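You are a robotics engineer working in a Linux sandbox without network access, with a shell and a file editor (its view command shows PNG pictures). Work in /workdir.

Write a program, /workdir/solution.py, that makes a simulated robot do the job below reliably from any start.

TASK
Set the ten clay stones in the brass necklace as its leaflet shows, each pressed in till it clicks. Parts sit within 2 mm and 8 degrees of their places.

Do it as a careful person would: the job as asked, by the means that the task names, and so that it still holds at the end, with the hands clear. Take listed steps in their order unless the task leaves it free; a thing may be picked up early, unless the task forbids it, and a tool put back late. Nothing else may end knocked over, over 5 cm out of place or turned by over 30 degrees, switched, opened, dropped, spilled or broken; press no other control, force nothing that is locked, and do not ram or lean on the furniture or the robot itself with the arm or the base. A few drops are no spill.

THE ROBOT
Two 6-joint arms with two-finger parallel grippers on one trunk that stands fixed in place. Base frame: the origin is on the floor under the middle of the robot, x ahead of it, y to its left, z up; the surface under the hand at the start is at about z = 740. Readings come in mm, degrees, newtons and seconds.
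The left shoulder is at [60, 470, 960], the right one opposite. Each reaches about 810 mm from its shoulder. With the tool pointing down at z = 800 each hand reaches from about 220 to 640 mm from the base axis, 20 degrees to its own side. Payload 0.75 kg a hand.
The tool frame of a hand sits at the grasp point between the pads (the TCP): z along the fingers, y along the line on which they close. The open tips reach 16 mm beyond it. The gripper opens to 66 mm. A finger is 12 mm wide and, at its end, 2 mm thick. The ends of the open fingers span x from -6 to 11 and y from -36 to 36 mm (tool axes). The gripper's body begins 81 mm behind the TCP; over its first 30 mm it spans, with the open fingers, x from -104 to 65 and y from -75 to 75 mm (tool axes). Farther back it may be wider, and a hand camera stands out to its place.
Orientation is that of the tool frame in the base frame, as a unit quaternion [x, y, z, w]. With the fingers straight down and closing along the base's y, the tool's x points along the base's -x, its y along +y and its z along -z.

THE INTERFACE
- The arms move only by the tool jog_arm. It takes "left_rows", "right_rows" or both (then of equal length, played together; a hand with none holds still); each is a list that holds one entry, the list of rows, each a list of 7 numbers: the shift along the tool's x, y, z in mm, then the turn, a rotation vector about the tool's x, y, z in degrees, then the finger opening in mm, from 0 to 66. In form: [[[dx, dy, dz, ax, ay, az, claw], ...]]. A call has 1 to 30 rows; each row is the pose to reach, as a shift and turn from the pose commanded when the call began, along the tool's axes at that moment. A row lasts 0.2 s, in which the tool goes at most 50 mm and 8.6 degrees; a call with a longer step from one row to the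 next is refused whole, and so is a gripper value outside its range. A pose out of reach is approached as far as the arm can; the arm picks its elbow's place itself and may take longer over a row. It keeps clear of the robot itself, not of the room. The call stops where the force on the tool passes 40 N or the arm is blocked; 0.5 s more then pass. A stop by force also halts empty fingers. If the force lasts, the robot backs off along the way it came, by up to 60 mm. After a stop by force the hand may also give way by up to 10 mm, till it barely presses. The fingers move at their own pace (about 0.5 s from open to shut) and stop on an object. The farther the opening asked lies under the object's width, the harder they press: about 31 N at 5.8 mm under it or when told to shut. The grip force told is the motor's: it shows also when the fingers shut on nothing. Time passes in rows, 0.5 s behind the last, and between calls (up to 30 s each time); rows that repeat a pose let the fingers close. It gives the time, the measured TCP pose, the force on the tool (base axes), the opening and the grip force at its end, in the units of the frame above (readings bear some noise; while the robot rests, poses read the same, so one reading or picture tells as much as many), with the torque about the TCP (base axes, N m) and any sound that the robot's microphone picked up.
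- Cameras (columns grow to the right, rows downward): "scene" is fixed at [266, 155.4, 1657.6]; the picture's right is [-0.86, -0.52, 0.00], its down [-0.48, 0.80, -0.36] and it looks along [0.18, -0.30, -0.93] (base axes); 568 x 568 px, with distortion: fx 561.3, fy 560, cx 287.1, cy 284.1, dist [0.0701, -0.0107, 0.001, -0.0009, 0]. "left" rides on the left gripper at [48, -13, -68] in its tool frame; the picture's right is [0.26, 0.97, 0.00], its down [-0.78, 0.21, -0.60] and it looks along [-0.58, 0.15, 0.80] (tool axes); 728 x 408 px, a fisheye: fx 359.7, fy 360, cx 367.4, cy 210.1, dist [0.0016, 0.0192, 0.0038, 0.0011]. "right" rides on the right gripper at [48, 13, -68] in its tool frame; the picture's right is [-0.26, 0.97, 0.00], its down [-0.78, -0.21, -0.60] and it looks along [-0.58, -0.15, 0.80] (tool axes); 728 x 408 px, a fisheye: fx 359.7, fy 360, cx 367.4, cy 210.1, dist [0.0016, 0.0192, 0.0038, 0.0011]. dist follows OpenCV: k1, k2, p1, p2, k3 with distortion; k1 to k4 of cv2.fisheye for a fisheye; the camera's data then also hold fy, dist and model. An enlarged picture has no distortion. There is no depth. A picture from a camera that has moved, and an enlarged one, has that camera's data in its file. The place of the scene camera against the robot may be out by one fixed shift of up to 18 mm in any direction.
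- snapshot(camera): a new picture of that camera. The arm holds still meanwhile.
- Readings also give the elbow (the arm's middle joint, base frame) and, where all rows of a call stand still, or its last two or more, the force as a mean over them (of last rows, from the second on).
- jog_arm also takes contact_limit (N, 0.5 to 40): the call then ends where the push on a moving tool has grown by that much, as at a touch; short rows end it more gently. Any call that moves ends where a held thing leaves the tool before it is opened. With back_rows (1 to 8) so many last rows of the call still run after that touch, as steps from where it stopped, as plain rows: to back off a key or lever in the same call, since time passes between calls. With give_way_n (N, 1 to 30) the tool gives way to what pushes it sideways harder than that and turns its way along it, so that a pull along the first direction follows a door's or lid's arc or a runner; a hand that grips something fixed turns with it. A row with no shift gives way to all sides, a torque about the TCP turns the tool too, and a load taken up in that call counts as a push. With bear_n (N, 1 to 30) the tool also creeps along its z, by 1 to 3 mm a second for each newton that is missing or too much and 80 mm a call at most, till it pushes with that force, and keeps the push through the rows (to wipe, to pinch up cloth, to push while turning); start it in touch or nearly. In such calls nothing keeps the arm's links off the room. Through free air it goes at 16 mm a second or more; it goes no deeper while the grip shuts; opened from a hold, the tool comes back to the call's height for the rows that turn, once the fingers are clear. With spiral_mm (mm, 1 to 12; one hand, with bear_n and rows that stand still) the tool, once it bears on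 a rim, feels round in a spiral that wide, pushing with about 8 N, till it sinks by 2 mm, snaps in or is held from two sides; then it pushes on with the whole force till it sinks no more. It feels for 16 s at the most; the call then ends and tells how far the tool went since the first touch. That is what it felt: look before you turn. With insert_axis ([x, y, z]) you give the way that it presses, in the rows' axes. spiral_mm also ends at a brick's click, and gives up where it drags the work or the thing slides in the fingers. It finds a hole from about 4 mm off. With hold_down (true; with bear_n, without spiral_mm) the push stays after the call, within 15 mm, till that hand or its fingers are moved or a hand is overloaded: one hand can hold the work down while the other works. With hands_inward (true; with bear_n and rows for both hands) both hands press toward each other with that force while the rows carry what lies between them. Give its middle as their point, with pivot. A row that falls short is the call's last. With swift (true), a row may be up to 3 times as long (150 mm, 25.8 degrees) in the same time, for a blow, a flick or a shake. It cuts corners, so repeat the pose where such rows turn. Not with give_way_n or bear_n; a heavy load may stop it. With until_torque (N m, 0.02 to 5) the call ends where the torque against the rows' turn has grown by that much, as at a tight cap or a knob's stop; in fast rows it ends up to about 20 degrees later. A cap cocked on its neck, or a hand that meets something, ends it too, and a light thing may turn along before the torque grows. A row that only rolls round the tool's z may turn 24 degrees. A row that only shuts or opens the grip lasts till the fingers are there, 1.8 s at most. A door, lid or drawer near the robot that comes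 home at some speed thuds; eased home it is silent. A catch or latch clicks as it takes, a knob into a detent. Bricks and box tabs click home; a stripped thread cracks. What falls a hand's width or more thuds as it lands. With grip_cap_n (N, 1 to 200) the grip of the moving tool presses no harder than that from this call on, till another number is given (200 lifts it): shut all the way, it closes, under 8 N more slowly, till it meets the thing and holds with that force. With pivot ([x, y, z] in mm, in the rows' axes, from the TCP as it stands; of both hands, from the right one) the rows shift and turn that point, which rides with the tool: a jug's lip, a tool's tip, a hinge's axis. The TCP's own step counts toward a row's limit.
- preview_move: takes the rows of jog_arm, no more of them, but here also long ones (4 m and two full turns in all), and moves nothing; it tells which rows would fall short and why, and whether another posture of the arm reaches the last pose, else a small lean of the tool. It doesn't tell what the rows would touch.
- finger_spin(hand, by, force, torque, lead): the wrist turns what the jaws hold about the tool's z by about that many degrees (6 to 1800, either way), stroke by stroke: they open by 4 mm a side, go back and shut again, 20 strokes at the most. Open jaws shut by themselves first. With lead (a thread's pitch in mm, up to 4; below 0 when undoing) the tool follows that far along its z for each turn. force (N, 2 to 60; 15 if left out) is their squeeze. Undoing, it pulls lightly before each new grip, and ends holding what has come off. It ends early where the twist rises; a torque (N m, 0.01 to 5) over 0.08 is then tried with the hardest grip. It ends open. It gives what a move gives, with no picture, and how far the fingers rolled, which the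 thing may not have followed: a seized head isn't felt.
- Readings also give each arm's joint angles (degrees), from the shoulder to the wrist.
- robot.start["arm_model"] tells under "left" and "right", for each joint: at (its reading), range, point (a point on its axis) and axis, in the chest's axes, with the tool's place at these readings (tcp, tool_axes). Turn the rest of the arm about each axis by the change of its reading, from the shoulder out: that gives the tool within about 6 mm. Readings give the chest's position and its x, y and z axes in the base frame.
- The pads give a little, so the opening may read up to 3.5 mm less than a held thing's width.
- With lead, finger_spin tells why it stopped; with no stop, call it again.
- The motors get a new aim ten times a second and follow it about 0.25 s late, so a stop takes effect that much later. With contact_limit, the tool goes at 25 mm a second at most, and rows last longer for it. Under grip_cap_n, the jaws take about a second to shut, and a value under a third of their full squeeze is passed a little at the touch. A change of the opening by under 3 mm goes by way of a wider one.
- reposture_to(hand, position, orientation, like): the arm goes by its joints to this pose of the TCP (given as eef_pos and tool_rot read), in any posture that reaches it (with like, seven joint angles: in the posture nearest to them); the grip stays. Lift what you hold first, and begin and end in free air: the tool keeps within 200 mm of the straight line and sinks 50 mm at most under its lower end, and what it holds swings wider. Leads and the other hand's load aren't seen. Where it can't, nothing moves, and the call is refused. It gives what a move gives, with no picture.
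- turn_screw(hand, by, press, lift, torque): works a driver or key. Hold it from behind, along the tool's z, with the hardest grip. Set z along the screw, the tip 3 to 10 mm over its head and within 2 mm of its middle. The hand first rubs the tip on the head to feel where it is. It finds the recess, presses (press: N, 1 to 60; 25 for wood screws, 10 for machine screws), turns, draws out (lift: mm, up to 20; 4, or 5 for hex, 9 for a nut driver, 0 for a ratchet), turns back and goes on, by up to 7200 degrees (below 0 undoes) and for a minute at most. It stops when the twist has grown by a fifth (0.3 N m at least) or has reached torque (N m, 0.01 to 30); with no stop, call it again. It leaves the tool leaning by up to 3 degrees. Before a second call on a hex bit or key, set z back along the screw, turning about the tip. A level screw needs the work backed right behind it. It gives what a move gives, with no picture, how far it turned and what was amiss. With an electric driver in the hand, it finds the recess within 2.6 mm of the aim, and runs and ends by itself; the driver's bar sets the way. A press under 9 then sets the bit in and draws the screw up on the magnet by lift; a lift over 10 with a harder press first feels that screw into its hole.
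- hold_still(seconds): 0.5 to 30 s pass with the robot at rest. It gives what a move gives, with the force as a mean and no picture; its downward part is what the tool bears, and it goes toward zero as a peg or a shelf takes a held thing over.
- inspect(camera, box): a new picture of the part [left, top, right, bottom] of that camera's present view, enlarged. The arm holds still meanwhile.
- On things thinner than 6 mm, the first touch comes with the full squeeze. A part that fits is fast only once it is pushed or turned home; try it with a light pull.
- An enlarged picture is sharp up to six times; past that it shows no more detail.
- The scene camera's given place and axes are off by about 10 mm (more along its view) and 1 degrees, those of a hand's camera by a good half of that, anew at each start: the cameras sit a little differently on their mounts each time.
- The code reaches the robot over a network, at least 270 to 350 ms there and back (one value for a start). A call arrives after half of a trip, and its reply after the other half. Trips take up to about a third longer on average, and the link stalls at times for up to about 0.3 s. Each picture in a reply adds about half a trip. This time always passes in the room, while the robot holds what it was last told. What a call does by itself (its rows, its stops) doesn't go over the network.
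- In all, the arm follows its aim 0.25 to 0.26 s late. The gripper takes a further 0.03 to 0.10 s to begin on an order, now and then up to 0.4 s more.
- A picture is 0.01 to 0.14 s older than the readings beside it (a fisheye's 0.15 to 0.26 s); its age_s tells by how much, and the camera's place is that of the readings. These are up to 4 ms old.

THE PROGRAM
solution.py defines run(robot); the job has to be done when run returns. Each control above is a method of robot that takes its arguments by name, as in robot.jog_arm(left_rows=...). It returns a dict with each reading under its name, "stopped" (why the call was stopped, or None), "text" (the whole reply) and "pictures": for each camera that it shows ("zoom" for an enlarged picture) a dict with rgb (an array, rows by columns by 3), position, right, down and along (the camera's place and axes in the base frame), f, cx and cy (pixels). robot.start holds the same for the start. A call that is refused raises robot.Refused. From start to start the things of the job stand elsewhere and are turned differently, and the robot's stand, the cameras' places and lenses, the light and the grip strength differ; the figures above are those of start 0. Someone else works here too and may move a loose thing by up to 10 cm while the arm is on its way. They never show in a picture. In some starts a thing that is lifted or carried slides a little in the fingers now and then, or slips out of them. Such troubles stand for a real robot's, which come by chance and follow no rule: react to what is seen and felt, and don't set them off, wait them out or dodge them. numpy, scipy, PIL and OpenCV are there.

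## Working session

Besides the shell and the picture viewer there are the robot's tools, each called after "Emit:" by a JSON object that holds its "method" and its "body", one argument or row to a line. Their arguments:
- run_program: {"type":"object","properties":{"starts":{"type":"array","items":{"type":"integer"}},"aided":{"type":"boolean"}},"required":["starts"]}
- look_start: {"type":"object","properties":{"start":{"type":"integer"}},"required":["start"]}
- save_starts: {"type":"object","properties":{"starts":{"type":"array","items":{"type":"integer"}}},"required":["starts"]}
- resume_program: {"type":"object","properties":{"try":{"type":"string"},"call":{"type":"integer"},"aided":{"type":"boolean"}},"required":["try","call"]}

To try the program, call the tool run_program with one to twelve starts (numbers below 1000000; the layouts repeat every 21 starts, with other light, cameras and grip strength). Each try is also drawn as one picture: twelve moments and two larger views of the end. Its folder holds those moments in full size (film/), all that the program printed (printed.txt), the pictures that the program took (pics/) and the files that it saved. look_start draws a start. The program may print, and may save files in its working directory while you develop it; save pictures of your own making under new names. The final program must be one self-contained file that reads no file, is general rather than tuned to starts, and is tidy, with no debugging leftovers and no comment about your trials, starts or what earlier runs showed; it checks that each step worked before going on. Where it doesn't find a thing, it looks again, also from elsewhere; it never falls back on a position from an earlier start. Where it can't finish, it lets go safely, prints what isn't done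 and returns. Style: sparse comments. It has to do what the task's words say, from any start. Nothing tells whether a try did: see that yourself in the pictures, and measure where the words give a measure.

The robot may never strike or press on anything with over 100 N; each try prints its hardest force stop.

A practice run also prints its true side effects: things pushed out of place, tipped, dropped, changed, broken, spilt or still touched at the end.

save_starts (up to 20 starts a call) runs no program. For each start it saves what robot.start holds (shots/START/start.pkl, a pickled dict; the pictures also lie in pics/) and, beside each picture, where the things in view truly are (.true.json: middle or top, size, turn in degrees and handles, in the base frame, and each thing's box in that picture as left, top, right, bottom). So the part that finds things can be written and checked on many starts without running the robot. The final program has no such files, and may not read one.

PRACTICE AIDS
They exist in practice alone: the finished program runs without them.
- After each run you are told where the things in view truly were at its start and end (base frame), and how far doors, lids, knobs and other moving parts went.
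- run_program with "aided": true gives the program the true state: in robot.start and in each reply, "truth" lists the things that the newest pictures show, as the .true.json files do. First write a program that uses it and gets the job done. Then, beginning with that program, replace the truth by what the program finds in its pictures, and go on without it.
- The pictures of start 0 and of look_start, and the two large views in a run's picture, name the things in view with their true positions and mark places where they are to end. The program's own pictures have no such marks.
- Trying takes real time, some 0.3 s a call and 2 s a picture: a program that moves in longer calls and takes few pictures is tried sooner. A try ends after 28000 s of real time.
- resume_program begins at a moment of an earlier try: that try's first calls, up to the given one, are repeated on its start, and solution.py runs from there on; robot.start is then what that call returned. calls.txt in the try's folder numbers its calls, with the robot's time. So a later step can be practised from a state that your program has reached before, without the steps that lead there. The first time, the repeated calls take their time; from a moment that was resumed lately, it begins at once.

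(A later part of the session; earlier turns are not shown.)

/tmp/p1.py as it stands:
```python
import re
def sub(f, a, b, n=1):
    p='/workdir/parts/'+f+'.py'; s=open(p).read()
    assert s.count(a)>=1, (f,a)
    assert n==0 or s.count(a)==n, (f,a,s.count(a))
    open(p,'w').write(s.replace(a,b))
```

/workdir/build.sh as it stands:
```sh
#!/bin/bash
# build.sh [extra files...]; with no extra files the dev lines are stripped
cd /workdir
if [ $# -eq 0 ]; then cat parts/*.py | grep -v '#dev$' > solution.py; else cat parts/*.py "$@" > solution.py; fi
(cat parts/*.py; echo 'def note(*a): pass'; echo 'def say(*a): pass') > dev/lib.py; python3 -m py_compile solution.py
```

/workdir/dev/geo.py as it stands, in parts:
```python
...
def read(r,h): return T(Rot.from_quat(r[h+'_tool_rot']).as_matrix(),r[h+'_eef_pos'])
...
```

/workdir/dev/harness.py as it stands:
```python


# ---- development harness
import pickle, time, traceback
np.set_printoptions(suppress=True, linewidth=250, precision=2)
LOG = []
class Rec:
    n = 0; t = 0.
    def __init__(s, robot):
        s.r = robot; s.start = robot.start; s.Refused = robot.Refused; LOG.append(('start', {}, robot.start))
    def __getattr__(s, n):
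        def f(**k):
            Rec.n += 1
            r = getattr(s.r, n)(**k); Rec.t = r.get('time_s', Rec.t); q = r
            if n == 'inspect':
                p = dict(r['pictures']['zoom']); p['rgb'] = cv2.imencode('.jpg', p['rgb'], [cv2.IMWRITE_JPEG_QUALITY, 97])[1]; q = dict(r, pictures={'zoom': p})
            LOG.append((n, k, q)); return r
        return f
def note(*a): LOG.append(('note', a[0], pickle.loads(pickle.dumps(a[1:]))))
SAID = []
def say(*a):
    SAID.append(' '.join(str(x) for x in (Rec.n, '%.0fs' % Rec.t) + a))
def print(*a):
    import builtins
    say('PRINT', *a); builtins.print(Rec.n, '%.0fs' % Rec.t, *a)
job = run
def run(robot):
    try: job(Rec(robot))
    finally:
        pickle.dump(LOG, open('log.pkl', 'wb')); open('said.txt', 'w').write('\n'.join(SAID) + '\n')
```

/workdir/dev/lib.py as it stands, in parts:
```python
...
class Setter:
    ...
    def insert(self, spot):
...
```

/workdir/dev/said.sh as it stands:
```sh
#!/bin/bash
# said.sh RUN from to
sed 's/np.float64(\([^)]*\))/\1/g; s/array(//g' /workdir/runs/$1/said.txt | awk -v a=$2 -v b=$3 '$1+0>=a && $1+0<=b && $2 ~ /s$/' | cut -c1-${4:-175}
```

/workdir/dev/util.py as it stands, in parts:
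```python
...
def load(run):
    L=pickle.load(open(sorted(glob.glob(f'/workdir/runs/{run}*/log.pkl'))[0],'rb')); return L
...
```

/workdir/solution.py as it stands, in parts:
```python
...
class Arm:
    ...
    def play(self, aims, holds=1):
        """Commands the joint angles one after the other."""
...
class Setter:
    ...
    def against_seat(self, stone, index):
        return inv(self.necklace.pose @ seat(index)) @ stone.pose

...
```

```bash
cd /workdir && python - <<'E'
import sys; sys.path.insert(0,'dev')
from util import *
for run,c in (('015_start19',289),('015_start32',122),('015_start6',144),('015_start8',289),('017_start37',260),('018_start53',154),('020_start61',74),('013_start8',132)):
    L=pickle.load(open(f'runs/{run}/log.pkl','rb')); i=0
    print('==',run)
    for n,k,r in L:
        if n in('note','start'): continue
        i+=1
        if c-4<=i<=c+4 and n=='jog_arm':
            side=list(k)[0][:-5]; rows=np.array(k[side+'_rows'][0])
            print(i,side,round(r['time_s'],1),r.get('heard'),'F',r[side+'_wrist_force'],'w',r[side+'_gripper_width'],'z',r[side+'_eef_pos'][2],len(rows),rows[-1])
E
dev/said.sh 015_start8 280 292 200; dev/said.sh 015_start32 114 128 200
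```

```text
== 015_start19
285 left 430.9 None F [-7.0, 12.9, 2.7] w 21.0 z 773.8 2 [-1.97  0.76 -0.01 -0.22 -0.57  0.02  0.  ]
287 left 433.0 None F [-7.9, 14.8, 5.2] w 21.0 z 771.6 2 [ 2.18 -0.57  6.31  0.15  0.52  0.15  0.  ]
289 left 434.9 pop F [-6.1, 12.1, 3.0] w 37.3 z 767.1 1 [ 0.  0.  0. -0.  0.  0. 37.]
290 left 436.4 None F [-0.9, -0.4, -5.2] w 37.3 z 780.8 3 [-10.43  -6.93 -42.47   1.72  -2.01  -0.09  37.  ]
292 left 438.3 None F [2.5, -7.6, -4.7] w 0.0 z 782.2 1 [-0.  0. -0.  0.  0.  0.  0.]
293 left 439.6 None F [-0.1, -0.5, 3.8] w 0.0 z 780.7 2 [ 3.32  6.81 31.23 -2.    0.49  0.08  0.  ]
== 015_start32
118 left 192.2 None F [-9.8, 12.2, 2.6] w 17.8 z 773.2 2 [-1.16 -0.03 -0.    0.01 -0.33  0.12  0.  ]
120 left 194.1 snap F [2.8, -4.1, 2.4] w 17.8 z 771.3 2 [ 2.69  0.63  4.4  -0.25  0.32  0.14  0.  ]
122 left 196.0 pop F [-8.6, 10.7, 1.7] w 32.8 z 769.2 1 [ 0.  0.  0.  0. -0.  0. 33.]
123 left 197.5 None F [9.8, -11.9, -4.4] w 32.8 z 788.9 3 [-21.45   8.76 -41.16  -1.77  -1.98   0.57  33.  ]
125 left 199.4 None F [-0.4, 0.8, -4.2] w 0.0 z 790.6 1 [-0. -0.  0. -0.  0. -0.  0.]
126 left 200.7 None F [-8.8, 9.4, 2.9] w 0.0 z 780.6 2 [13.68 -6.9  31.88  1.41  0.66 -0.08  0.  ]
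== 015_start6
141 left 203.6 None F [2.5, -1.7, 3.6] w 37.1 z 771.3 2 [ 3.39 -1.25  0.45  0.35  0.96 -0.87 37.  ]
143 left 205.2 None F [-2.5, 4.7, 3.6] w 18.0 z 771.4 1 [ 0.  0.  0. -0. -0.  0.  0.]
144 left 207.2 pop F [3.1, -2.2, 2.8] w 18.0 z 792.2 6 [ -5.96   0.62 -19.35   0.13  -0.37   0.72   0.  ]
146 left 209.1 None F [3.1, -2.6, 2.0] w 18.0 z 777.0 2 [ 7.58 -3.69 14.24 -0.    0.56 -0.71  0.  ]
148 left 210.8 None F [-2.6, 3.4, 1.7] w 18.0 z 775.8 2 [ 0.39  0.41 -0.   -0.12  0.11  0.54  0.  ]
== 015_start8
286 left 420.2 None F [-1.9, 2.4, -4.6] w 0.0 z 794.9 1 [ 0. -0.  0. -0. -0. -0.  0.]
287 left 421.4 snap F [-7.6, 17.1, 5.4] w 0.0 z 779.7 2 [-1.1   2.04 40.62 -1.2   0.63 -0.25  0.  ]
288 left 422.8 None F [-9.0, 18.5, 15.4] w 0.0 z 779.3 3 [ 4.12  4.01 14.42 -1.13  1.26 -0.06  0.  ]
289 left 424.3 pop F [4.2, -6.4, -4.1] w 0.0 z 797.3 3 [ -5.31  -7.19 -61.88   2.86  -2.72   0.27   0.  ]
290 left 425.6 None F [-2.7, 5.5, -3.9] w 43.4 z 800.7 1 [ 0.  0. -0. -0. -0. -0. 44.]
292 left 430.4 None F [0.5, -2.8, 3.8] w 61.8 z 923.0 17 [  0.2   65.79 -96.04   2.86  -2.95  37.69  62.  ]
== 017_start37
256 left 392.6 None F [0.8, 0.7, 3.1] w 13.7 z 774.4 2 [-0.55  1.6   0.63 -0.47 -0.17  0.46  0.  ]
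258 left 394.3 None F [-1.6, 1.9, 5.4] w 13.7 z 771.3 2 [ 0.5  -1.37  5.25  0.28  0.02 -0.06  0.  ]
260 left 396.1 pop F [-1.1, 2.3, 2.9] w 28.8 z 769.5 1 [-0. -0. -0. -0.  0.  0. 29.]
261 left 397.5 None F [0.0, 0.4, -4.6] w 28.8 z 784.8 3 [-12.43  -1.19 -41.49   1.16  -2.62  -0.24  29.  ]
263 left 399.3 None F [-1.0, 0.3, -4.9] w 0.0 z 785.6 1 [-0. -0. -0.  0. -0.  0.  0.]
264 left 400.5 snap F [-9.2, 9.8, 3.8] w 0.0 z 778.8 2 [ 5.48  1.57 31.32 -1.    0.79 -0.04  0.  ]
== 018_start53
150 right 228.1 None F [1.5, -1.2, 6.3] w 17.9 z 776.2 2 [ 1.54  0.08  8.05  1.46 -0.34 -0.39  0.  ]
152 right 229.9 snap F [-1.0, -1.1, 2.2] w 17.9 z 774.0 2 [ 1.47 -1.1   0.35  0.31  0.44 -0.49  0.  ]
154 right 231.7 pop F [-3.0, -2.7, 1.6] w 32.8 z 772.5 1 [ 0.    0.    0.   -0.    0.    0.   32.91]
155 right 233.0 None F [-2.1, -1.5, -5.4] w 32.8 z 789.4 2 [ -2.14   8.82 -39.63  -2.11  -2.5   -0.29  32.91]
157 right 234.9 None F [4.6, 3.1, -3.7] w 0.0 z 791.6 1 [-0.  0.  0.  0.  0.  0.  0.]
158 right 236.1 None F [9.4, 7.7, -1.8] w 0.0 z 784.2 2 [ 2.03 -2.43 13.52 -0.69 -0.36 -0.01  0.  ]
== 020_start61
70 right 115.7 None F [-1.6, -3.1, 3.3] w 23.5 z 778.3 2 [ 1.43 -0.08 -0.01  0.02  0.41  0.8   0.  ]
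72 right 117.5 None F [-4.9, -5.0, 5.3] w 23.5 z 773.5 2 [-0.36 -1.55  6.28  0.3  -0.05  0.02  0.  ]
74 right 119.2 pop F [-4.7, -5.8, 7.4] w 37.8 z 773.4 1 [-0. -0.  0.  0.  0. -0. 39.]
75 right 120.5 None F [-1.4, -1.5, -6.3] w 38.4 z 788.0 2 [ -8.73   4.8  -40.76  -0.44  -2.49  -0.41  39.  ]
77 right 122.3 None F [0.8, 1.2, -5.5] w 0.0 z 789.6 1 [ 0.  0.  0.  0.  0. -0.  0.]
78 right 123.5 None F [-2.5, -4.1, 4.4] w 0.0 z 781.7 2 [10.46 -5.3  32.86  0.79  3.24  0.65  0.  ]
== 013_start8
128 right 202.4 None F [2.0, 4.6, 3.4] w 18.0 z 772.4 2 [-0.05 -0.02  7.62  0.04  0.33 -0.46  0.  ]
130 right 204.2 None F [0.0, -0.5, 5.5] w 18.0 z 771.5 2 [-1.56 -1.21 -0.54  0.35 -0.47 -0.6   0.  ]
132 right 206.0 pop F [-0.4, 0.4, 2.5] w 32.6 z 770.6 1 [ 0.  0.  0.  0.  0. -0. 33.]
133 right 207.4 None F [3.4, 3.9, -4.5] w 32.6 z 793.2 3 [ -4.93 -10.55 -44.5    2.25  -2.88   0.72  33.  ]
135 right 209.2 None F [0.2, -0.3, -4.4] w 0.2 z 794.2 1 [ 0.  0.  0.  0.  0. -0.  0.]
136 right 210.5 None F [7.9, 9.3, -2.8] w 0.2 z 780.5 2 [11.41  5.02 19.62 -0.44  0.55 -0.27  0.  ]
280 413s held (83, 1.0, [ 0.03,  0.02, -0.03,  0.28, -0.14,  0.23]))
280 413s rel [ 0.4   0.34  8.84 -0.33 -0.48  0.1 ] neck 137 0.92 [-0.09  0.21 -0.53  0.12 -0.02 -0.05]
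282 415s held (82, 0.99, [ 0.08,  0.01, -0.09,  0.26, -0.03,  0.25]))
282 415s rel [-0.39  0.45  4.02 -0.16 -0.3   0.03] neck 128 0.91 [ 0.11 -0.06 -0.07  0.11 -0.06  0.  ]
285 418s seated (120, 1.0, [-0.51,  0.4 ,  2.12, -0.  ,  0.33, -4.58])) neck 233 0.8 [-0.64 -2.99  0.15 -0.1  -0.19  1.74]
287 421s    !! snap None 
288 423s press 8 [-9.0, 18.5, 15.4] [-0.77 -1.39  0.92]
289 424s    !! pop None 
291 426s seated (111, 0.92, [ 0.02,  0.38,  0.16,  0.82,  0.45, -3.79])) neck 339 0.86 [ 0.15 -0.68 -0.06 -0.24 -0.18  0.1 ]
291 426s SET 9 ['snap', 'pop']
115 188s held (80, 1.0, [-0.01,  0.01,  0.01,  0.01, -0.01,  0.05]))
115 188s rel [-1.94  0.69  6.54 -0.29  1.09 -0.03] neck 139 0.88 [ 0.32 -0.17 -0.06 -0.03 -0.04 -0.02]
117 190s held (80, 1.0, [ 0.01,  0.01, -0.  ,  0.01, -0.03,  0.08]))
117 190s rel [-1.39  0.38  5.99 -0.37  0.93  0.06] neck 145 0.89 [ 0.04 -0.06 -0.01 -0.04  0.02 -0.  ]
119 192s held (80, 1.0, [ 0.06,  0.  , -0.05, -0.04, -0.13,  0.07]))
119 192s rel [-0.41 -0.76  5.03 -0.57  0.7  -0.3 ] neck 148 0.91 [ 0.09  0.08  0.1  -0.03 -0.04 -0.04]
120 194s    !! snap None 
121 194s held (74, 0.91, [-0.58, -0.07,  0.35,  0.82, -1.83,  0.74]))
121 194s SLID
121 194s rel [-1.08 -0.2   3.26  0.58 -1.46  0.7 ] neck 135 0.91 [ 0.46 -0.85 -0.18 -0.03 -0.05 -0.39]
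122 196s    !! pop None 
124 198s seated (113, 0.94, [-0.25,  0.3 ,  1.06,  0.02, -0.65, -0.11])) neck 305 0.95 [-0.   -1.03  0.04 -0.04 -0.01 -0.39]
127 202s    !! snap None 
127 202s press 8 [5.5, -6.6, 15.0] [ 1.51 -2.27  0.98]
128 204s SET 3 ['snap', 'pop', 'snap']
128 204s hop pink square 4 right cost 0.4 0 8 0 4
```

```bash
cd /workdir && cat > /tmp/e7.py <<'E'
import sys; sys.path.insert(0,'/tmp')
from p1 import sub
sub('80_job', """            stone.jammed = firm and self.against_seat(stone, index)[2, 3] > 1.4
""", """            stone.jammed = firm and self.against_seat(stone, index)[2, 3] > (0.35 if stone.kind.petal_length else 1.4)
""")
sub('40_arm', """        self.play(aims)
""", """        self.play(aims, holds=1 if free else 4)
""")
sub('40_arm', '''        """Goes through the joint angles, leading each joint by the slack for the way it turns."""
''', '''        """Goes through the joint angles, leading each joint by the slack for the way it turns.

        A move that may end in contact is held longer, since clicks are heard only during a call.
        """
''')
E
python /tmp/e7.py && ./build.sh && awk 'length>120' solution.py; ./build.sh dev/harness.py
```

```text
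(no output)
```

Emit:
{"method": "run_program", "body": {
  "starts": [66,68,69,71,72,73,75,78,79,80,81,82]
}}

```text
start 66: the program ran to its end; ended at 535 s after 336 calls; force stops 0; side effects: none; picture: runs/021_start66/film.png
truly, at the start (base frame, mm): large daisy stone middle [221.0, 3.0, 745.0], turned -37.0 degrees; small daisy stone middle [391.0, 126.0, 745.0], turned -84.0 degrees; small daisy stone middle [312.0, -230.0, 745.0], turned -42.0 degrees; square pink stone middle [351.0, 253.0, 745.0], turned 128.0 degrees; square pink stone middle [407.0, -343.0, 745.0], turned -101.0 degrees; oval teal stone middle [516.0, 163.0, 745.0], turned 122.0 degrees; oval teal stone middle [491.0, -226.0, 745.0], turned -21.0 degrees; round yellow stone middle [438.0, 156.0, 745.0], turned 23.0 degrees; round yellow stone middle [260.0, -284.0, 745.0], turned -5.0 degrees; purple teardrop stone middle [304.0, 222.0, 745.0], turned 154.0 degrees; brass necklace middle [394.0, -40.0, 753.0], turned -90.0 degrees; setting pad middle [395.0, -40.0, 745.0], turned -90.0 degrees; brass piston middle [335.0, 305.0, 748.0], turned -90.0 degrees; necklace leaflet middle [671.0, 7.0, 873.0], turned -83.0 degrees; die disc middle [425.0, 300.0, 757.0], turned -90.0 degrees; die rest middle [425.0, 300.0, 747.0], turned -90.0 degrees
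truly, at the end (base frame, mm): large daisy stone middle [351.0, -39.0, 757.0], turned -135.0 degrees; small daisy stone middle [365.0, -3.0, 757.0], turned -90.0 degrees; small daisy stone middle [364.0, -75.0, 757.0], turned -14.0 degrees; square pink stone middle [386.0, 22.0, 757.0], turned 180.0 degrees; square pink stone middle [386.0, -100.0, 757.0], turned 0.0 degrees; oval teal stone middle [416.0, 33.0, 757.0], turned -91.0 degrees; oval teal stone middle [415.0, -111.0, 757.0], turned -89.0 degrees; round yellow stone middle [443.0, 34.0, 757.0], turned 14.0 degrees; round yellow stone middle [442.0, -113.0, 757.0], turned -25.0 degrees; purple teardrop stone middle [311.0, -39.0, 757.0], turned -91.0 degrees; extruder nozzle middle [365.0, 360.0, 749.0], turned -90.0 degrees; brass piston middle [335.0, 305.0, 748.0], turned -90.0 degrees; extruder stand middle [425.0, 485.0, 765.0], turned -90.0 degrees; die disc middle [425.0, 300.0, 757.0], turned -90.0 degrees; die rest middle [425.0, 300.0, 747.0], turned -90.0 degrees; extruder barrel middle [495.0, 355.0, 783.0], turned -90.0 degrees
336 535s All ten stones are set.

start 68: the program ran to its end; ended at 442 s after 280 calls; force stops 0; side effects: none; picture: runs/021_start68/film.png
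truly, at the start (base frame, mm): large daisy stone middle [350.0, -357.0, 745.0], turned 95.0 degrees; small daisy stone middle [352.0, 66.0, 745.0], turned -18.0 degrees; small daisy stone middle [279.0, -255.0, 745.0], turned -62.0 degrees; square pink stone middle [455.0, 76.0, 745.0], turned -86.0 degrees; square pink stone middle [477.0, -279.0, 745.0], turned 159.0 degrees; oval teal stone middle [279.0, 73.0, 745.0], turned 155.0 degrees; oval teal stone middle [233.0, -38.0, 745.0], turned 24.0 degrees; round yellow stone middle [436.0, -258.0, 745.0], turned -74.0 degrees; round yellow stone middle [268.0, -326.0, 745.0], turned 172.0 degrees; purple teardrop stone middle [405.0, 88.0, 745.0], turned 173.0 degrees; brass necklace middle [394.0, -90.0, 753.0], turned -90.0 degrees; setting pad middle [395.0, -90.0, 745.0], turned -90.0 degrees; brass piston middle [335.0, 255.0, 748.0], turned -90.0 degrees; die disc middle [425.0, 250.0, 757.0], turned -90.0 degrees; die rest middle [425.0, 250.0, 747.0], turned -90.0 degrees; extruder nozzle middle [365.0, 310.0, 749.0], turned -90.0 degrees
truly, at the end (base frame, mm): large daisy stone middle [351.0, -89.0, 757.0], turned 135.0 degrees; small daisy stone middle [364.0, -53.0, 757.0], turned -91.0 degrees; small daisy stone middle [364.0, -125.0, 757.0], turned -19.0 degrees; square pink stone middle [386.0, -28.0, 757.0], turned -90.0 degrees; square pink stone middle [385.0, -150.0, 757.0], turned -180.0 degrees; oval teal stone middle [415.0, -17.0, 757.0], turned 88.0 degrees; oval teal stone middle [414.0, -161.0, 757.0], turned 90.0 degrees; round yellow stone middle [441.0, -163.0, 757.0], turned -83.0 degrees; round yellow stone middle [442.0, -16.0, 757.0], turned -44.0 degrees; purple teardrop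 stone middle [310.0, -89.0, 757.0], turned -90.0 degrees; extruder stand middle [425.0, 435.0, 765.0], turned -90.0 degrees; extruder nozzle middle [365.0, 310.0, 749.0], turned -90.0 degrees; brass piston middle [335.0, 255.0, 748.0], turned -90.0 degrees; die rest middle [425.0, 250.0, 747.0], turned -90.0 degrees; extruder leaflet middle [674.0, 435.0, 873.0], turned -90.0 degrees; brass necklace middle [394.0, -89.0, 753.0], turned -90.0 degrees
280 442s All ten stones are set.

start 69: the program ran to its end; ended at 488 s after 319 calls; force stops 0; side effects: none; picture: runs/021_start69/film.png
truly, at the start (base frame, mm): large daisy stone middle [490.0, -251.0, 745.0], turned 61.0 degrees; small daisy stone middle [368.0, 152.0, 745.0], turned 51.0 degrees; small daisy stone middle [390.0, -295.0, 745.0], turned 171.0 degrees; square pink stone middle [428.0, 147.0, 745.0], turned 121.0 degrees; square pink stone middle [387.0, -222.0, 745.0], turned 105.0 degrees; oval teal stone middle [345.0, 102.0, 745.0], turned 104.0 degrees; oval teal stone middle [516.0, -193.0, 745.0], turned -83.0 degrees; round yellow stone middle [308.0, -184.0, 745.0], turned -33.0 degrees; round yellow stone middle [439.0, -253.0, 745.0], turned -51.0 degrees; purple teardrop stone middle [565.0, 218.0, 745.0], turned 11.0 degrees; brass necklace middle [444.0, -40.0, 753.0], turned -90.0 degrees; setting pad middle [445.0, -40.0, 745.0], turned -90.0 degrees; brass piston middle [385.0, 305.0, 748.0], turned -90.0 degrees; die disc middle [475.0, 300.0, 757.0], turned -90.0 degrees; die rest middle [475.0, 300.0, 747.0], turned -90.0 degrees; necklace leaflet middle [715.0, -41.0, 873.0], turned -95.0 degrees
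truly, at the end (base frame, mm): large daisy stone middle [400.0, -42.0, 757.0], turned 91.0 degrees; small daisy stone middle [413.0, -6.0, 757.0], turned 127.0 degrees; small daisy stone middle [414.0, -77.0, 757.0], turned -162.0 degrees; square pink stone middle [435.0, 19.0, 757.0], turned 90.0 degrees; square pink stone middle [435.0, -102.0, 757.0], turned 90.0 degrees; oval teal stone middle [464.0, 31.0, 757.0], turned 90.0 degrees; oval teal stone middle [464.0, -113.0, 757.0], turned -89.0 degrees; round yellow stone middle [491.0, 32.0, 757.0], turned 136.0 degrees; round yellow stone middle [491.0, -114.0, 757.0], turned -51.0 degrees; purple teardrop stone middle [360.0, -42.0, 757.0], turned -90.0 degrees; extruder nozzle middle [415.0, 360.0, 749.0], turned -90.0 degrees; brass piston middle [385.0, 305.0, 748.0], turned -90.0 degrees; extruder stand middle [475.0, 485.0, 765.0], turned -90.0 degrees; die disc middle [475.0, 300.0, 757.0], turned -90.0 degrees; die rest middle [475.0, 300.0, 747.0], turned -90.0 degrees; extruder barrel middle [545.0, 355.0, 783.0], turned -90.0 degrees
319 488s All ten stones are set.

start 71: the program ran to its end; ended at 458 s after 293 calls; force stops 0; side effects: none; picture: runs/021_start71/film.png
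truly, at the start (base frame, mm): large daisy stone middle [352.0, -229.0, 745.0], turned -42.0 degrees; small daisy stone middle [442.0, 133.0, 745.0], turned -22.0 degrees; small daisy stone middle [466.0, -222.0, 745.0], turned 99.0 degrees; square pink stone middle [243.0, -150.0, 745.0], turned -161.0 degrees; square pink stone middle [279.0, -200.0, 745.0], turned -112.0 degrees; oval teal stone middle [299.0, 139.0, 745.0], turned -78.0 degrees; oval teal stone middle [262.0, -312.0, 745.0], turned -75.0 degrees; round yellow stone middle [239.0, 44.0, 745.0], turned 116.0 degrees; round yellow stone middle [581.0, -239.0, 745.0], turned 104.0 degrees; purple teardrop stone middle [351.0, 124.0, 745.0], turned -82.0 degrees; brass necklace middle [394.0, -40.0, 753.0], turned -90.0 degrees; setting pad middle [395.0, -40.0, 745.0], turned -90.0 degrees; brass piston middle [335.0, 305.0, 748.0], turned -90.0 degrees; die disc middle [425.0, 300.0, 757.0], turned -90.0 degrees; die rest middle [425.0, 300.0, 747.0], turned -90.0 degrees; necklace leaflet middle [693.0, 29.0, 873.0], turned -84.0 degrees
truly, at the end (base frame, mm): large daisy stone middle [350.0, -40.0, 757.0], turned -44.0 degrees; small daisy stone middle [363.0, -4.0, 757.0], turned -90.0 degrees; small daisy stone middle [363.0, -75.0, 757.0], turned 126.0 degrees; square pink stone middle [384.0, 21.0, 757.0], turned -1.0 degrees; square pink stone middle [384.0, -101.0, 757.0], turned -90.0 degrees; oval teal stone middle [414.0, 32.0, 757.0], turned -91.0 degrees; oval teal stone middle [413.0, -112.0, 757.0], turned -90.0 degrees; round yellow stone middle [441.0, 33.0, 757.0], turned -118.0 degrees; round yellow stone middle [440.0, -113.0, 757.0], turned -3.0 degrees; purple teardrop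 stone middle [309.0, -39.0, 757.0], turned -90.0 degrees; extruder nozzle middle [365.0, 360.0, 749.0], turned -90.0 degrees; brass piston middle [335.0, 305.0, 748.0], turned -90.0 degrees; extruder stand middle [425.0, 485.0, 765.0], turned -90.0 degrees; die disc middle [425.0, 300.0, 757.0], turned -90.0 degrees; extruder barrel middle [495.0, 355.0, 783.0], turned -90.0 degrees; die rest middle [425.0, 300.0, 747.0], turned -90.0 degrees
293 458s All ten stones are set.

start 72: the program ran to its end; ended at 462 s after 304 calls; force stops 0; side effects: none; picture: runs/021_start72/film.png
truly, at the start (base frame, mm): large daisy stone middle [453.0, -193.0, 745.0], turned -169.0 degrees; small daisy stone middle [401.0, 194.0, 745.0], turned 42.0 degrees; small daisy stone middle [309.0, -255.0, 745.0], turned 50.0 degrees; square pink stone middle [317.0, 117.0, 745.0], turned 91.0 degrees; square pink stone middle [612.0, -282.0, 745.0], turned -176.0 degrees; oval teal stone middle [478.0, 225.0, 745.0], turned -63.0 degrees; oval teal stone middle [543.0, -188.0, 745.0], turned 12.0 degrees; round yellow stone middle [512.0, 182.0, 745.0], turned -15.0 degrees; round yellow stone middle [503.0, -253.0, 745.0], turned -165.0 degrees; purple teardrop stone middle [460.0, 154.0, 745.0], turned 65.0 degrees; brass necklace middle [444.0, -40.0, 753.0], turned -90.0 degrees; setting pad middle [445.0, -40.0, 745.0], turned -90.0 degrees; brass piston middle [385.0, 305.0, 748.0], turned -90.0 degrees; die disc middle [475.0, 300.0, 757.0], turned -90.0 degrees; die rest middle [475.0, 300.0, 747.0], turned -90.0 degrees; necklace leaflet middle [732.0, 0.0, 873.0], turned -85.0 degrees
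truly, at the end (base frame, mm): large daisy stone middle [400.0, -40.0, 757.0], turned -134.0 degrees; small daisy stone middle [413.0, -5.0, 757.0], turned 55.0 degrees; small daisy stone middle [413.0, -76.0, 757.0], turned 55.0 degrees; square pink stone middle [434.0, 21.0, 757.0], turned 0.0 degrees; square pink stone middle [435.0, -101.0, 757.0], turned -180.0 degrees; oval teal stone middle [463.0, 32.0, 757.0], turned -90.0 degrees; oval teal stone middle [464.0, -112.0, 757.0], turned -88.0 degrees; round yellow stone middle [490.0, 33.0, 757.0], turned 22.0 degrees; round yellow stone middle [491.0, -113.0, 757.0], turned -164.0 degrees; purple teardrop stone middle [359.0, -41.0, 757.0], turned -90.0 degrees; extruder nozzle middle [415.0, 360.0, 749.0], turned -90.0 degrees; brass piston middle [385.0, 305.0, 748.0], turned -90.0 degrees; extruder stand middle [475.0, 485.0, 765.0], turned -90.0 degrees; die disc middle [475.0, 300.0, 757.0], turned -90.0 degrees; die rest middle [475.0, 300.0, 747.0], turned -90.0 degrees; extruder barrel middle [545.0, 355.0, 783.0], turned -90.0 degrees
68 111s Trying again: the small daisy stone is not where it was.
304 462s All ten stones are set.

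start 73: the program ran to its end; ended at 486 s after 329 calls; force stops 0; side effects: none; picture: runs/021_start73/film.png
truly, at the start (base frame, mm): large daisy stone middle [307.0, -249.0, 745.0], turned -66.0 degrees; small daisy stone middle [601.0, 136.0, 745.0], turned -129.0 degrees; small daisy stone middle [465.0, -249.0, 745.0], turned -43.0 degrees; square pink stone middle [288.0, -104.0, 745.0], turned -106.0 degrees; square pink stone middle [403.0, -263.0, 745.0], turned -87.0 degrees; oval teal stone middle [431.0, 64.0, 745.0], turned -90.0 degrees; oval teal stone middle [311.0, 61.0, 745.0], turned -59.0 degrees; round yellow stone middle [493.0, 134.0, 745.0], turned 15.0 degrees; round yellow stone middle [600.0, -155.0, 745.0], turned 112.0 degrees; purple teardrop stone middle [576.0, 69.0, 745.0], turned 177.0 degrees; brass necklace middle [444.0, -90.0, 753.0], turned -90.0 degrees; setting pad middle [445.0, -90.0, 745.0], turned -90.0 degrees; brass piston middle [385.0, 255.0, 748.0], turned -90.0 degrees; die disc middle [475.0, 250.0, 757.0], turned -90.0 degrees; die rest middle [475.0, 250.0, 747.0], turned -90.0 degrees; extruder nozzle middle [415.0, 310.0, 749.0], turned -90.0 degrees
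truly, at the end (base frame, mm): large daisy stone middle [399.0, -90.0, 757.0], turned -45.0 degrees; small daisy stone middle [413.0, -55.0, 757.0], turned -162.0 degrees; small daisy stone middle [412.0, -126.0, 757.0], turned -18.0 degrees; square pink stone middle [434.0, -30.0, 757.0], turned -1.0 degrees; square pink stone middle [433.0, -152.0, 757.0], turned -91.0 degrees; oval teal stone middle [464.0, -19.0, 757.0], turned -91.0 degrees; oval teal stone middle [462.0, -163.0, 757.0], turned -91.0 degrees; round yellow stone middle [491.0, -18.0, 757.0], turned -27.0 degrees; round yellow stone middle [489.0, -164.0, 757.0], turned 58.0 degrees; purple teardrop stone middle [359.0, -90.0, 757.0], turned -91.0 degrees; extruder nozzle middle [415.0, 310.0, 749.0], turned -90.0 degrees; extruder stand middle [475.0, 435.0, 765.0], turned -90.0 degrees; brass piston middle [385.0, 255.0, 748.0], turned -90.0 degrees; die disc middle [475.0, 250.0, 757.0], turned -90.0 degrees; die rest middle [475.0, 250.0, 747.0], turned -90.0 degrees; extruder barrel middle [545.0, 305.0, 783.0], turned -90.0 degrees
54 96s Trying again: the small daisy stone is not where it was.
329 486s All ten stones are set.

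start 75: the program ran to its end; ended at 463 s after 293 calls; force stops 0; side effects: none; picture: runs/021_start75/film.png
truly, at the start (base frame, mm): large daisy stone middle [283.0, -315.0, 745.0], turned 58.0 degrees; small daisy stone middle [314.0, 237.0, 745.0], turned 130.0 degrees; small daisy stone middle [335.0, 171.0, 745.0], turned 177.0 degrees; square pink stone middle [303.0, 114.0, 745.0], turned -117.0 degrees; square pink stone middle [329.0, -206.0, 745.0], turned 52.0 degrees; oval teal stone middle [392.0, 106.0, 745.0], turned -84.0 degrees; oval teal stone middle [444.0, -212.0, 745.0], turned -110.0 degrees; round yellow stone middle [486.0, 201.0, 745.0], turned -117.0 degrees; round yellow stone middle [531.0, -295.0, 745.0], turned 172.0 degrees; purple teardrop stone middle [541.0, 141.0, 745.0], turned 96.0 degrees; brass necklace middle [394.0, -40.0, 753.0], turned -90.0 degrees; setting pad middle [395.0, -40.0, 745.0], turned -90.0 degrees; die disc middle [425.0, 300.0, 757.0], turned -90.0 degrees; brass piston middle [335.0, 305.0, 748.0], turned -90.0 degrees; die rest middle [425.0, 300.0, 747.0], turned -90.0 degrees; extruder nozzle middle [365.0, 360.0, 749.0], turned -90.0 degrees
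truly, at the end (base frame, mm): large daisy stone middle [351.0, -40.0, 757.0], turned 89.0 degrees; small daisy stone middle [363.0, -76.0, 757.0], turned -19.0 degrees; small daisy stone middle [365.0, -5.0, 757.0], turned 125.0 degrees; square pink stone middle [387.0, 20.0, 757.0], turned 179.0 degrees; square pink stone middle [384.0, -102.0, 757.0], turned 89.0 degrees; oval teal stone middle [416.0, 30.0, 757.0], turned -94.0 degrees; oval teal stone middle [413.0, -114.0, 757.0], turned -90.0 degrees; round yellow stone middle [443.0, 31.0, 757.0], turned -92.0 degrees; round yellow stone middle [440.0, -115.0, 757.0], turned 62.0 degrees; purple teardrop stone middle [310.0, -40.0, 757.0], turned -93.0 degrees; extruder nozzle middle [365.0, 360.0, 749.0], turned -90.0 degrees; brass piston middle [335.0, 305.0, 748.0], turned -90.0 degrees; extruder stand middle [425.0, 485.0, 765.0], turned -90.0 degrees; die disc middle [425.0, 300.0, 757.0], turned -90.0 degrees; die rest middle [425.0, 300.0, 747.0], turned -90.0 degrees; extruder barrel middle [495.0, 355.0, 783.0], turned -90.0 degrees
293 463s All ten stones are set.

start 78: the program ran to its end; ended at 445 s after 279 calls; force stops 0; side effects: none; picture: runs/021_start78/film.png
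truly, at the start (base frame, mm): large daisy stone middle [507.0, -306.0, 745.0], turned -62.0 degrees; small daisy stone middle [368.0, 159.0, 745.0], turned 93.0 degrees; small daisy stone middle [256.0, -250.0, 745.0], turned -8.0 degrees; square pink stone middle [208.0, -75.0, 745.0], turned 170.0 degrees; square pink stone middle [364.0, -252.0, 745.0], turned -44.0 degrees; oval teal stone middle [482.0, 238.0, 745.0], turned 103.0 degrees; oval teal stone middle [321.0, -213.0, 745.0], turned -79.0 degrees; round yellow stone middle [389.0, 104.0, 745.0], turned -7.0 degrees; round yellow stone middle [465.0, -196.0, 745.0], turned 19.0 degrees; purple teardrop stone middle [470.0, 136.0, 745.0], turned 161.0 degrees; brass necklace middle [394.0, -40.0, 753.0], turned -90.0 degrees; setting pad middle [395.0, -40.0, 745.0], turned -90.0 degrees; necklace leaflet middle [664.0, -4.0, 873.0], turned -100.0 degrees; brass piston middle [335.0, 305.0, 748.0], turned -90.0 degrees; die disc middle [425.0, 300.0, 757.0], turned -90.0 degrees; die rest middle [425.0, 300.0, 747.0], turned -90.0 degrees
truly, at the end (base frame, mm): large daisy stone middle [350.0, -40.0, 757.0], turned -133.0 degrees; small daisy stone middle [362.0, -4.0, 757.0], turned 56.0 degrees; small daisy stone middle [364.0, -75.0, 757.0], turned 56.0 degrees; square pink stone middle [383.0, 22.0, 757.0], turned 92.0 degrees; square pink stone middle [386.0, -100.0, 757.0], turned 0.0 degrees; oval teal stone middle [412.0, 34.0, 757.0], turned 91.0 degrees; oval teal stone middle [416.0, -110.0, 757.0], turned -89.0 degrees; round yellow stone middle [439.0, 36.0, 757.0], turned 21.0 degrees; round yellow stone middle [443.0, -111.0, 757.0], turned 12.0 degrees; purple teardrop stone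 middle [310.0, -41.0, 757.0], turned -91.0 degrees; extruder nozzle middle [365.0, 360.0, 749.0], turned -90.0 degrees; brass piston middle [335.0, 305.0, 748.0], turned -90.0 degrees; extruder stand middle [425.0, 485.0, 765.0], turned -90.0 degrees; die disc middle [425.0, 300.0, 757.0], turned -90.0 degrees; die rest middle [425.0, 300.0, 747.0], turned -90.0 degrees; extruder barrel middle [495.0, 355.0, 783.0], turned -90.0 degrees
279 445s All ten stones are set.

start 79: the program ran to its end; ended at 463 s after 290 calls; force stops 0; side effects: none; picture: runs/021_start79/film.png
truly, at the start (base frame, mm): large daisy stone middle [429.0, -350.0, 745.0], turned -111.0 degrees; small daisy stone middle [359.0, 158.0, 745.0], turned -112.0 degrees; small daisy stone middle [320.0, -295.0, 745.0], turned -64.0 degrees; square pink stone middle [274.0, 249.0, 745.0], turned 109.0 degrees; square pink stone middle [514.0, -213.0, 745.0], turned 18.0 degrees; oval teal stone middle [523.0, 164.0, 745.0], turned -90.0 degrees; oval teal stone middle [243.0, -61.0, 745.0], turned 143.0 degrees; round yellow stone middle [408.0, 141.0, 745.0], turned -132.0 degrees; round yellow stone middle [513.0, -296.0, 745.0], turned 51.0 degrees; purple teardrop stone middle [245.0, 141.0, 745.0], turned -162.0 degrees; brass necklace middle [394.0, -40.0, 753.0], turned -90.0 degrees; setting pad middle [395.0, -40.0, 745.0], turned -90.0 degrees; necklace leaflet middle [685.0, -46.0, 873.0], turned -90.0 degrees; die disc middle [425.0, 300.0, 757.0], turned -90.0 degrees; brass piston middle [335.0, 305.0, 748.0], turned -90.0 degrees; die rest middle [425.0, 300.0, 747.0], turned -90.0 degrees
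truly, at the end (base frame, mm): large daisy stone middle [349.0, -47.0, 757.0], turned -90.0 degrees; small daisy stone middle [362.0, -12.0, 757.0], turned -159.0 degrees; small daisy stone middle [362.0, -83.0, 757.0], turned -18.0 degrees; square pink stone middle [383.0, 13.0, 757.0], turned 0.0 degrees; square pink stone middle [383.0, -108.0, 757.0], turned 0.0 degrees; oval teal stone middle [412.0, 24.0, 757.0], turned -91.0 degrees; oval teal stone middle [412.0, -119.0, 757.0], turned 92.0 degrees; round yellow stone middle [439.0, 26.0, 757.0], turned -132.0 degrees; round yellow stone middle [439.0, -121.0, 757.0], turned -56.0 degrees; purple teardrop stone middle [308.0, -47.0, 757.0], turned -89.0 degrees; extruder nozzle middle [365.0, 360.0, 749.0], turned -90.0 degrees; brass piston middle [335.0, 305.0, 748.0], turned -90.0 degrees; extruder stand middle [425.0, 485.0, 765.0], turned -90.0 degrees; die disc middle [425.0, 300.0, 757.0], turned -90.0 degrees; die rest middle [425.0, 300.0, 747.0], turned -90.0 degrees; extruder barrel middle [495.0, 355.0, 783.0], turned -90.0 degrees
108 176s Trying again: the pink square stone is not where it was.
111 180s Trying again: the pink square stone is not where it was.
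290 462s All ten stones are set.

start 80: the program ran to its end; ended at 481 s after 302 calls; force stops 0; side effects: none; picture: runs/021_start80/film.png
truly, at the start (base frame, mm): large daisy stone middle [477.0, -188.0, 745.0], turned -156.0 degrees; small daisy stone middle [376.0, 105.0, 745.0], turned 65.0 degrees; small daisy stone middle [558.0, -198.0, 745.0], turned -65.0 degrees; square pink stone middle [377.0, 197.0, 745.0], turned 89.0 degrees; square pink stone middle [297.0, -35.0, 745.0], turned -92.0 degrees; oval teal stone middle [314.0, 149.0, 745.0], turned 116.0 degrees; oval teal stone middle [285.0, -139.0, 745.0], turned -150.0 degrees; round yellow stone middle [430.0, 112.0, 745.0], turned 29.0 degrees; round yellow stone middle [283.0, -243.0, 745.0], turned -80.0 degrees; purple teardrop stone middle [518.0, 165.0, 745.0], turned -30.0 degrees; brass necklace middle [444.0, -40.0, 753.0], turned -90.0 degrees; setting pad middle [445.0, -40.0, 745.0], turned -90.0 degrees; brass piston middle [385.0, 305.0, 748.0], turned -90.0 degrees; die disc middle [475.0, 300.0, 757.0], turned -90.0 degrees; die rest middle [475.0, 300.0, 747.0], turned -90.0 degrees
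truly, at the end (base frame, mm): large daisy stone middle [400.0, -39.0, 757.0], turned -133.0 degrees; small daisy stone middle [412.0, -3.0, 757.0], turned -17.0 degrees; small daisy stone middle [413.0, -75.0, 757.0], turned -18.0 degrees; square pink stone middle [433.0, 22.0, 757.0], turned -89.0 degrees; square pink stone middle [436.0, -99.0, 757.0], turned -89.0 degrees; oval teal stone middle [462.0, 34.0, 757.0], turned -89.0 degrees; oval teal stone middle [465.0, -110.0, 757.0], turned 92.0 degrees; round yellow stone middle [489.0, 36.0, 757.0], turned 102.0 degrees; round yellow stone middle [492.0, -110.0, 757.0], turned 20.0 degrees; purple teardrop stone middle [359.0, -40.0, 757.0], turned -89.0 degrees; extruder nozzle middle [415.0, 360.0, 749.0], turned -90.0 degrees; brass piston middle [385.0, 305.0, 748.0], turned -90.0 degrees; extruder stand middle [475.0, 485.0, 765.0], turned -90.0 degrees; die disc middle [475.0, 300.0, 757.0], turned -90.0 degrees; die rest middle [475.0, 300.0, 747.0], turned -90.0 degrees; extruder barrel middle [545.0, 355.0, 783.0], turned -90.0 degrees
302 481s All ten stones are set.

start 81: the program ran to its end; ended at 431 s after 271 calls; force stops 0; side effects: none; picture: runs/021_start81/film.png
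truly, at the start (base frame, mm): large daisy stone middle [405.0, 89.0, 745.0], turned 134.0 degrees; small daisy stone middle [281.0, 66.0, 745.0], turned 9.0 degrees; small daisy stone middle [285.0, -163.0, 745.0], turned -104.0 degrees; square pink stone middle [494.0, 60.0, 745.0], turned 170.0 degrees; square pink stone middle [399.0, -383.0, 745.0], turned 15.0 degrees; oval teal stone middle [337.0, 86.0, 745.0], turned -76.0 degrees; oval teal stone middle [473.0, -234.0, 745.0], turned 54.0 degrees; round yellow stone middle [565.0, 87.0, 745.0], turned 55.0 degrees; round yellow stone middle [416.0, -277.0, 745.0], turned 78.0 degrees; purple teardrop stone middle [290.0, 1.0, 745.0], turned 16.0 degrees; brass necklace middle [444.0, -90.0, 753.0], turned -90.0 degrees; setting pad middle [445.0, -90.0, 745.0], turned -90.0 degrees; brass piston middle [385.0, 255.0, 748.0], turned -90.0 degrees; die disc middle [475.0, 250.0, 757.0], turned -90.0 degrees; die rest middle [475.0, 250.0, 747.0], turned -90.0 degrees; extruder nozzle middle [415.0, 310.0, 749.0], turned -90.0 degrees
truly, at the end (base frame, mm): large daisy stone middle [400.0, -89.0, 757.0], turned -180.0 degrees; small daisy stone middle [413.0, -54.0, 757.0], turned -19.0 degrees; small daisy stone middle [412.0, -125.0, 757.0], turned -91.0 degrees; square pink stone middle [435.0, -29.0, 757.0], turned 89.0 degrees; square pink stone middle [434.0, -151.0, 757.0], turned -2.0 degrees; oval teal stone middle [464.0, -18.0, 757.0], turned -91.0 degrees; oval teal stone middle [463.0, -162.0, 757.0], turned 89.0 degrees; round yellow stone middle [491.0, -17.0, 757.0], turned 92.0 degrees; round yellow stone middle [490.0, -163.0, 757.0], turned 79.0 degrees; purple teardrop stone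 middle [359.0, -89.0, 757.0], turned -91.0 degrees; extruder nozzle middle [415.0, 310.0, 749.0], turned -90.0 degrees; extruder stand middle [475.0, 435.0, 765.0], turned -90.0 degrees; brass piston middle [385.0, 255.0, 748.0], turned -90.0 degrees; die disc middle [475.0, 250.0, 757.0], turned -90.0 degrees; die rest middle [475.0, 250.0, 747.0], turned -90.0 degrees; extruder barrel middle [545.0, 305.0, 783.0], turned -90.0 degrees
271 431s All ten stones are set.

start 82: the program ran to its end; ended at 460 s after 290 calls; force stops 0; side effects: none; picture: runs/021_start82/film.png
truly, at the start (base frame, mm): large daisy stone middle [410.0, -344.0, 745.0], turned 24.0 degrees; small daisy stone middle [298.0, 261.0, 745.0], turned -120.0 degrees; small daisy stone middle [469.0, -325.0, 745.0], turned -80.0 degrees; square pink stone middle [454.0, 118.0, 745.0], turned 177.0 degrees; square pink stone middle [229.0, -148.0, 745.0], turned 119.0 degrees; oval teal stone middle [226.0, -33.0, 745.0], turned -175.0 degrees; oval teal stone middle [322.0, -232.0, 745.0], turned 131.0 degrees; round yellow stone middle [271.0, 159.0, 745.0], turned 131.0 degrees; round yellow stone middle [491.0, -222.0, 745.0], turned -65.0 degrees; purple teardrop stone middle [377.0, 171.0, 745.0], turned -49.0 degrees; brass necklace middle [394.0, -40.0, 753.0], turned -90.0 degrees; setting pad middle [395.0, -40.0, 745.0], turned -90.0 degrees; necklace leaflet middle [707.0, -81.0, 873.0], turned -102.0 degrees; die disc middle [425.0, 300.0, 757.0], turned -90.0 degrees; brass piston middle [335.0, 305.0, 748.0], turned -90.0 degrees; die rest middle [425.0, 300.0, 747.0], turned -90.0 degrees
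truly, at the end (base frame, mm): large daisy stone middle [350.0, -42.0, 757.0], turned 45.0 degrees; small daisy stone middle [363.0, -7.0, 757.0], turned 128.0 degrees; small daisy stone middle [363.0, -78.0, 757.0], turned -18.0 degrees; square pink stone middle [385.0, 19.0, 757.0], turned 90.0 degrees; square pink stone middle [385.0, -103.0, 757.0], turned -180.0 degrees; oval teal stone middle [414.0, 30.0, 757.0], turned 92.0 degrees; oval teal stone middle [414.0, -114.0, 757.0], turned 90.0 degrees; round yellow stone middle [441.0, 31.0, 757.0], turned 29.0 degrees; round yellow stone middle [441.0, -116.0, 757.0], turned -101.0 degrees; purple teardrop stone middle [310.0, -42.0, 757.0], turned -90.0 degrees; extruder nozzle middle [365.0, 360.0, 749.0], turned -90.0 degrees; brass piston middle [335.0, 305.0, 748.0], turned -90.0 degrees; extruder stand middle [425.0, 485.0, 765.0], turned -90.0 degrees; die disc middle [425.0, 300.0, 757.0], turned -90.0 degrees; die rest middle [425.0, 300.0, 747.0], turned -90.0 degrees; extruder barrel middle [495.0, 355.0, 783.0], turned -90.0 degrees
290 460s All ten stones are set.
```

```bash
cd /workdir && sed -i 's/020_/021_/' dev/t50.py && python dev/t50.py; grep -h '!!' runs/021*/said.txt | awk '{$1="";$2="";print}' | sort | uniq -c; dev/said.sh 021_start79 100 125 220; echo; grep -E "neck " runs/021_start79/said.txt | python -c "
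import sys,re
for l in sys.stdin:
    v=[float(x) for x in re.findall(r'\[([^\]]*)\]',l)[-1].split()]
    if abs(v[0])+abs(v[1])>2: print(l.strip()[:200])
"
```

```text
021_start66 145 pink z0.78 p8(Fz-0,dz2.7) SNAP p5(Fz8,dz1.3)
021_start66 278 yellow z0.69 p8(Fz-1,dz2.1) p5(Fz5,dz1.8) p5(Fz8,dz1.6) p5(Fz12,dz1.5) p5(Fz15,dz1.5) p5(Fz17,dz1.4) p5(Fz28,dz1.1) z0.47
021_start71 57 large z0.74 p8(Fz1,dz2.0) SNAP p5(Fz4,dz0.7)
021_start71 136 pink z2.16 p8(Fz0,dz2.7) p5(Fz4,dz1.4) SNAP p5(Fz8,dz0.4)
021_start71 265 yellow z2.23 p8(Fz1,dz1.8) SNAP p5(Fz6,dz0.6)
021_start73 138 pink z1.87 p8(Fz0,dz1.5) SNAP p5(Fz6,dz0.5)
021_start75 87 small z1.42 p8(Fz1,dz2.4) SNAP p5(Fz3,dz1.5)
021_start79 161 pink z0.58 p8(Fz13,dz0.7) p5(Fz16,dz0.6) p5(Fz28,dz0.4) z0.53
021_start81 150 pink z0.88 p8(Fz15,dz1.6) p5(Fz20,dz1.5) p5(Fz24,dz1.4) z0.88
[(('large', 'press'), 12), (('pink', 'early'), 3), (('pink', 'nosnap'), 2), (('pink', 'press'), 19), (('purple', 'early'), 1), (('purple', 'press'), 11), (('small', 'early'), 1), (('small', 'press'), 23), (('teal', 'early'), 3), (('teal', 'press'), 21), (('yellow', 'early'), 12), (('yellow', 'nosnap'), 1), (('yellow', 'press'), 11)]
    117   !! snap None
102 165s seated (113, 0.94, [-0.12, -0.15,  0.94,  0.04, -0.46,  3.16])) neck 373 0.93 [-0.07 -0.16  0.07 -0.13  0.02 -0.09]
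104 168s    !! snap None 
105 170s press 8 [-5.7, 10.4, 16.9] [ 1.37 -0.58  1.8 ]
106 171s SET 1 ['snap']
106 171s hop pink square 3 left cost 1.0 270 8 270 3
108 176s stones [('pink ', 277.7, 314.8, 740.1, 17.8, 0.0)]
108 176s PRINT Trying again: the pink square stone is not where it was.
109 178s hop pink square 3 left cost 1.4 270 12 270 3
111 180s stones [('pink ', 276.8, 341.9, 739.4, 21.5, 0.1)]
111 180s PRINT Trying again: the pink square stone is not where it was.
112 182s hop pink square 3 left cost 1.6 270 12 270 3
114 184s stones [('pink ', 276.7, 342.0, 739.7, 21.4, 0.1)]
116 186s pick 120 1.0 [-0.04 -0.24  0.99  0.05 -0.07 -0.13] miss [ 0.02 -1.25 -0.2   0.44  0.11 -0.26] h 0.2
117 188s width 18.3 18.999683961432627
120 194s held (58, 0.98, [ 0.07, -0.12,  0.72,  0.2 ,  0.03,  0.32]))
120 194s rel [-6.22  0.69 21.34  0.49  0.34  0.4 ] neck 193 0.95 [ 0.35 -0.75 -0.03  0.6  -0.12  0.13]
122 196s held (59, 0.98, [-0.  ,  0.01,  0.05,  0.06,  0.05,  0.02]))
122 196s rel [-0.85  0.43  7.71  0.4  -0.84 -0.16] neck 170 0.94 [ 0.15  0.13  0.31  0.2  -0.03  0.01]
124 198s held (59, 0.98, [-0.01, -0.02, -0.02,  0.09,  0.  , -0.01]))
124 198s rel [-1.09  0.17  6.3   0.3  -0.8  -0.22] neck 168 0.94 [-0.09  0.15  0.17  0.17 -0.04  0.01]

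153 244s seated (65, np.float64(1.0), array([-0.11,  0.03,  0.58,  0.63, -0.19,  0.48])) neck 247 0.92 [-0.41 -5.12 -0.58 -0.14 -0.19  0.34]
161 254s seated (65, np.float64(1.0), array([-0.14,  0.02,  0.53,  0.59, -0.01,  0.38])) neck 267 0.92 [-0.34 -1.7  -0.47 -0.17 -0.04 -0.49]
```

```bash
cd /workdir && ./build.sh && wc -l solution.py && grep -nE "#dev|say\(|note\(|pickle|open\(|truth|start [0-9]|trial|debug" solution.py; grep -n "#" solution.py; grep -n "print(" solution.py; python - <<'E'
import ast,collections,builtins
src=open('/workdir/solution.py').read(); t=ast.parse(src)
loads=collections.Counter(n.id for n in ast.walk(t) if isinstance(n,ast.Name) and isinstance(n.ctx,ast.Load))
attrs=collections.Counter(n.attr for n in ast.walk(t) if isinstance(n,ast.Attribute) and isinstance(n.ctx,ast.Load))
for n in ast.walk(t):
    if isinstance(n,(ast.FunctionDef,ast.ClassDef)) and not loads[n.name] and not attrs[n.name] and not n.name.startswith('__'): print('unused def',n.name)
    if isinstance(n,ast.Attribute) and isinstance(n.ctx,ast.Store) and not attrs[n.attr]: print('unused attr',n.attr,n.lineno)
    if isinstance(n,ast.FunctionDef):
        st={m.id for m in ast.walk(n) if isinstance(m,ast.Name) and isinstance(m.ctx,ast.Store)}|{a.arg for a in n.args.args}
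        ld={m.id for m in ast.walk(n) if isinstance(m,ast.Name) and isinstance(m.ctx,ast.Load)}
        u=st-ld-{'_','self'}
        if u: print('unused local',n.name,u)
for n in t.body:
    if isinstance(n,ast.Assign):
        for m in ast.walk(n):
            if isinstance(m,ast.Name) and isinstance(m.ctx,ast.Store) and not loads[m.id]: print('unused global',m.id)
defined={n.id for n in ast.walk(t) if isinstance(n,ast.Name) and isinstance(n.ctx,ast.Store)}|{n.name for n in ast.walk(t) if isinstance(n,(ast.FunctionDef,ast.ClassDef))}|{a.arg for n in ast.walk(t) if isinstance(n,ast.arguments) for a in n.args+([n.vararg] if n.vararg else [])}|{'re','cached_property','cv2','np','linear_sum_assignment','Rotation','trouble'}
print('undefined',[k for k in loads if k not in defined and not hasattr(builtins,k)])
L=src.split('\n')
for i,l in enumerate(L):
    if l.startswith(('def ','class ')) and (L[i-1] or L[i-2]): print('spacing',i+1,l)
    if not l and i+2<len(L) and not L[i+1] and not L[i+2] : print('3 blanks',i+1)
E
```

```text
1535 solution.py
90:    # Inset from the outline and height, up the stone's side.
168:# The settings in the leaflet's order. The necklace's x points from the pendant to the ring's gap.
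180:# Corners of the finger on the tool's +y side, with y counted from its inner face.
594:    # Offsets of the six joints, then a shift and turn of the base, then of the tool.
597:    STIFFNESS = np.array([3.3, 4.0, 3.9, 0.3, 2.5, 0.3])  # N m per degree
1490:                print(f'Trying again: {trouble}.')
1526:        print(f'Stopped: {trouble}.')
1533:            print(f'While leaving: {trouble}.')
1535:    print('Not set: ' + ', '.join(missing) + '.' if missing else 'All ten stones are set.')
unused global _
undefined []
```

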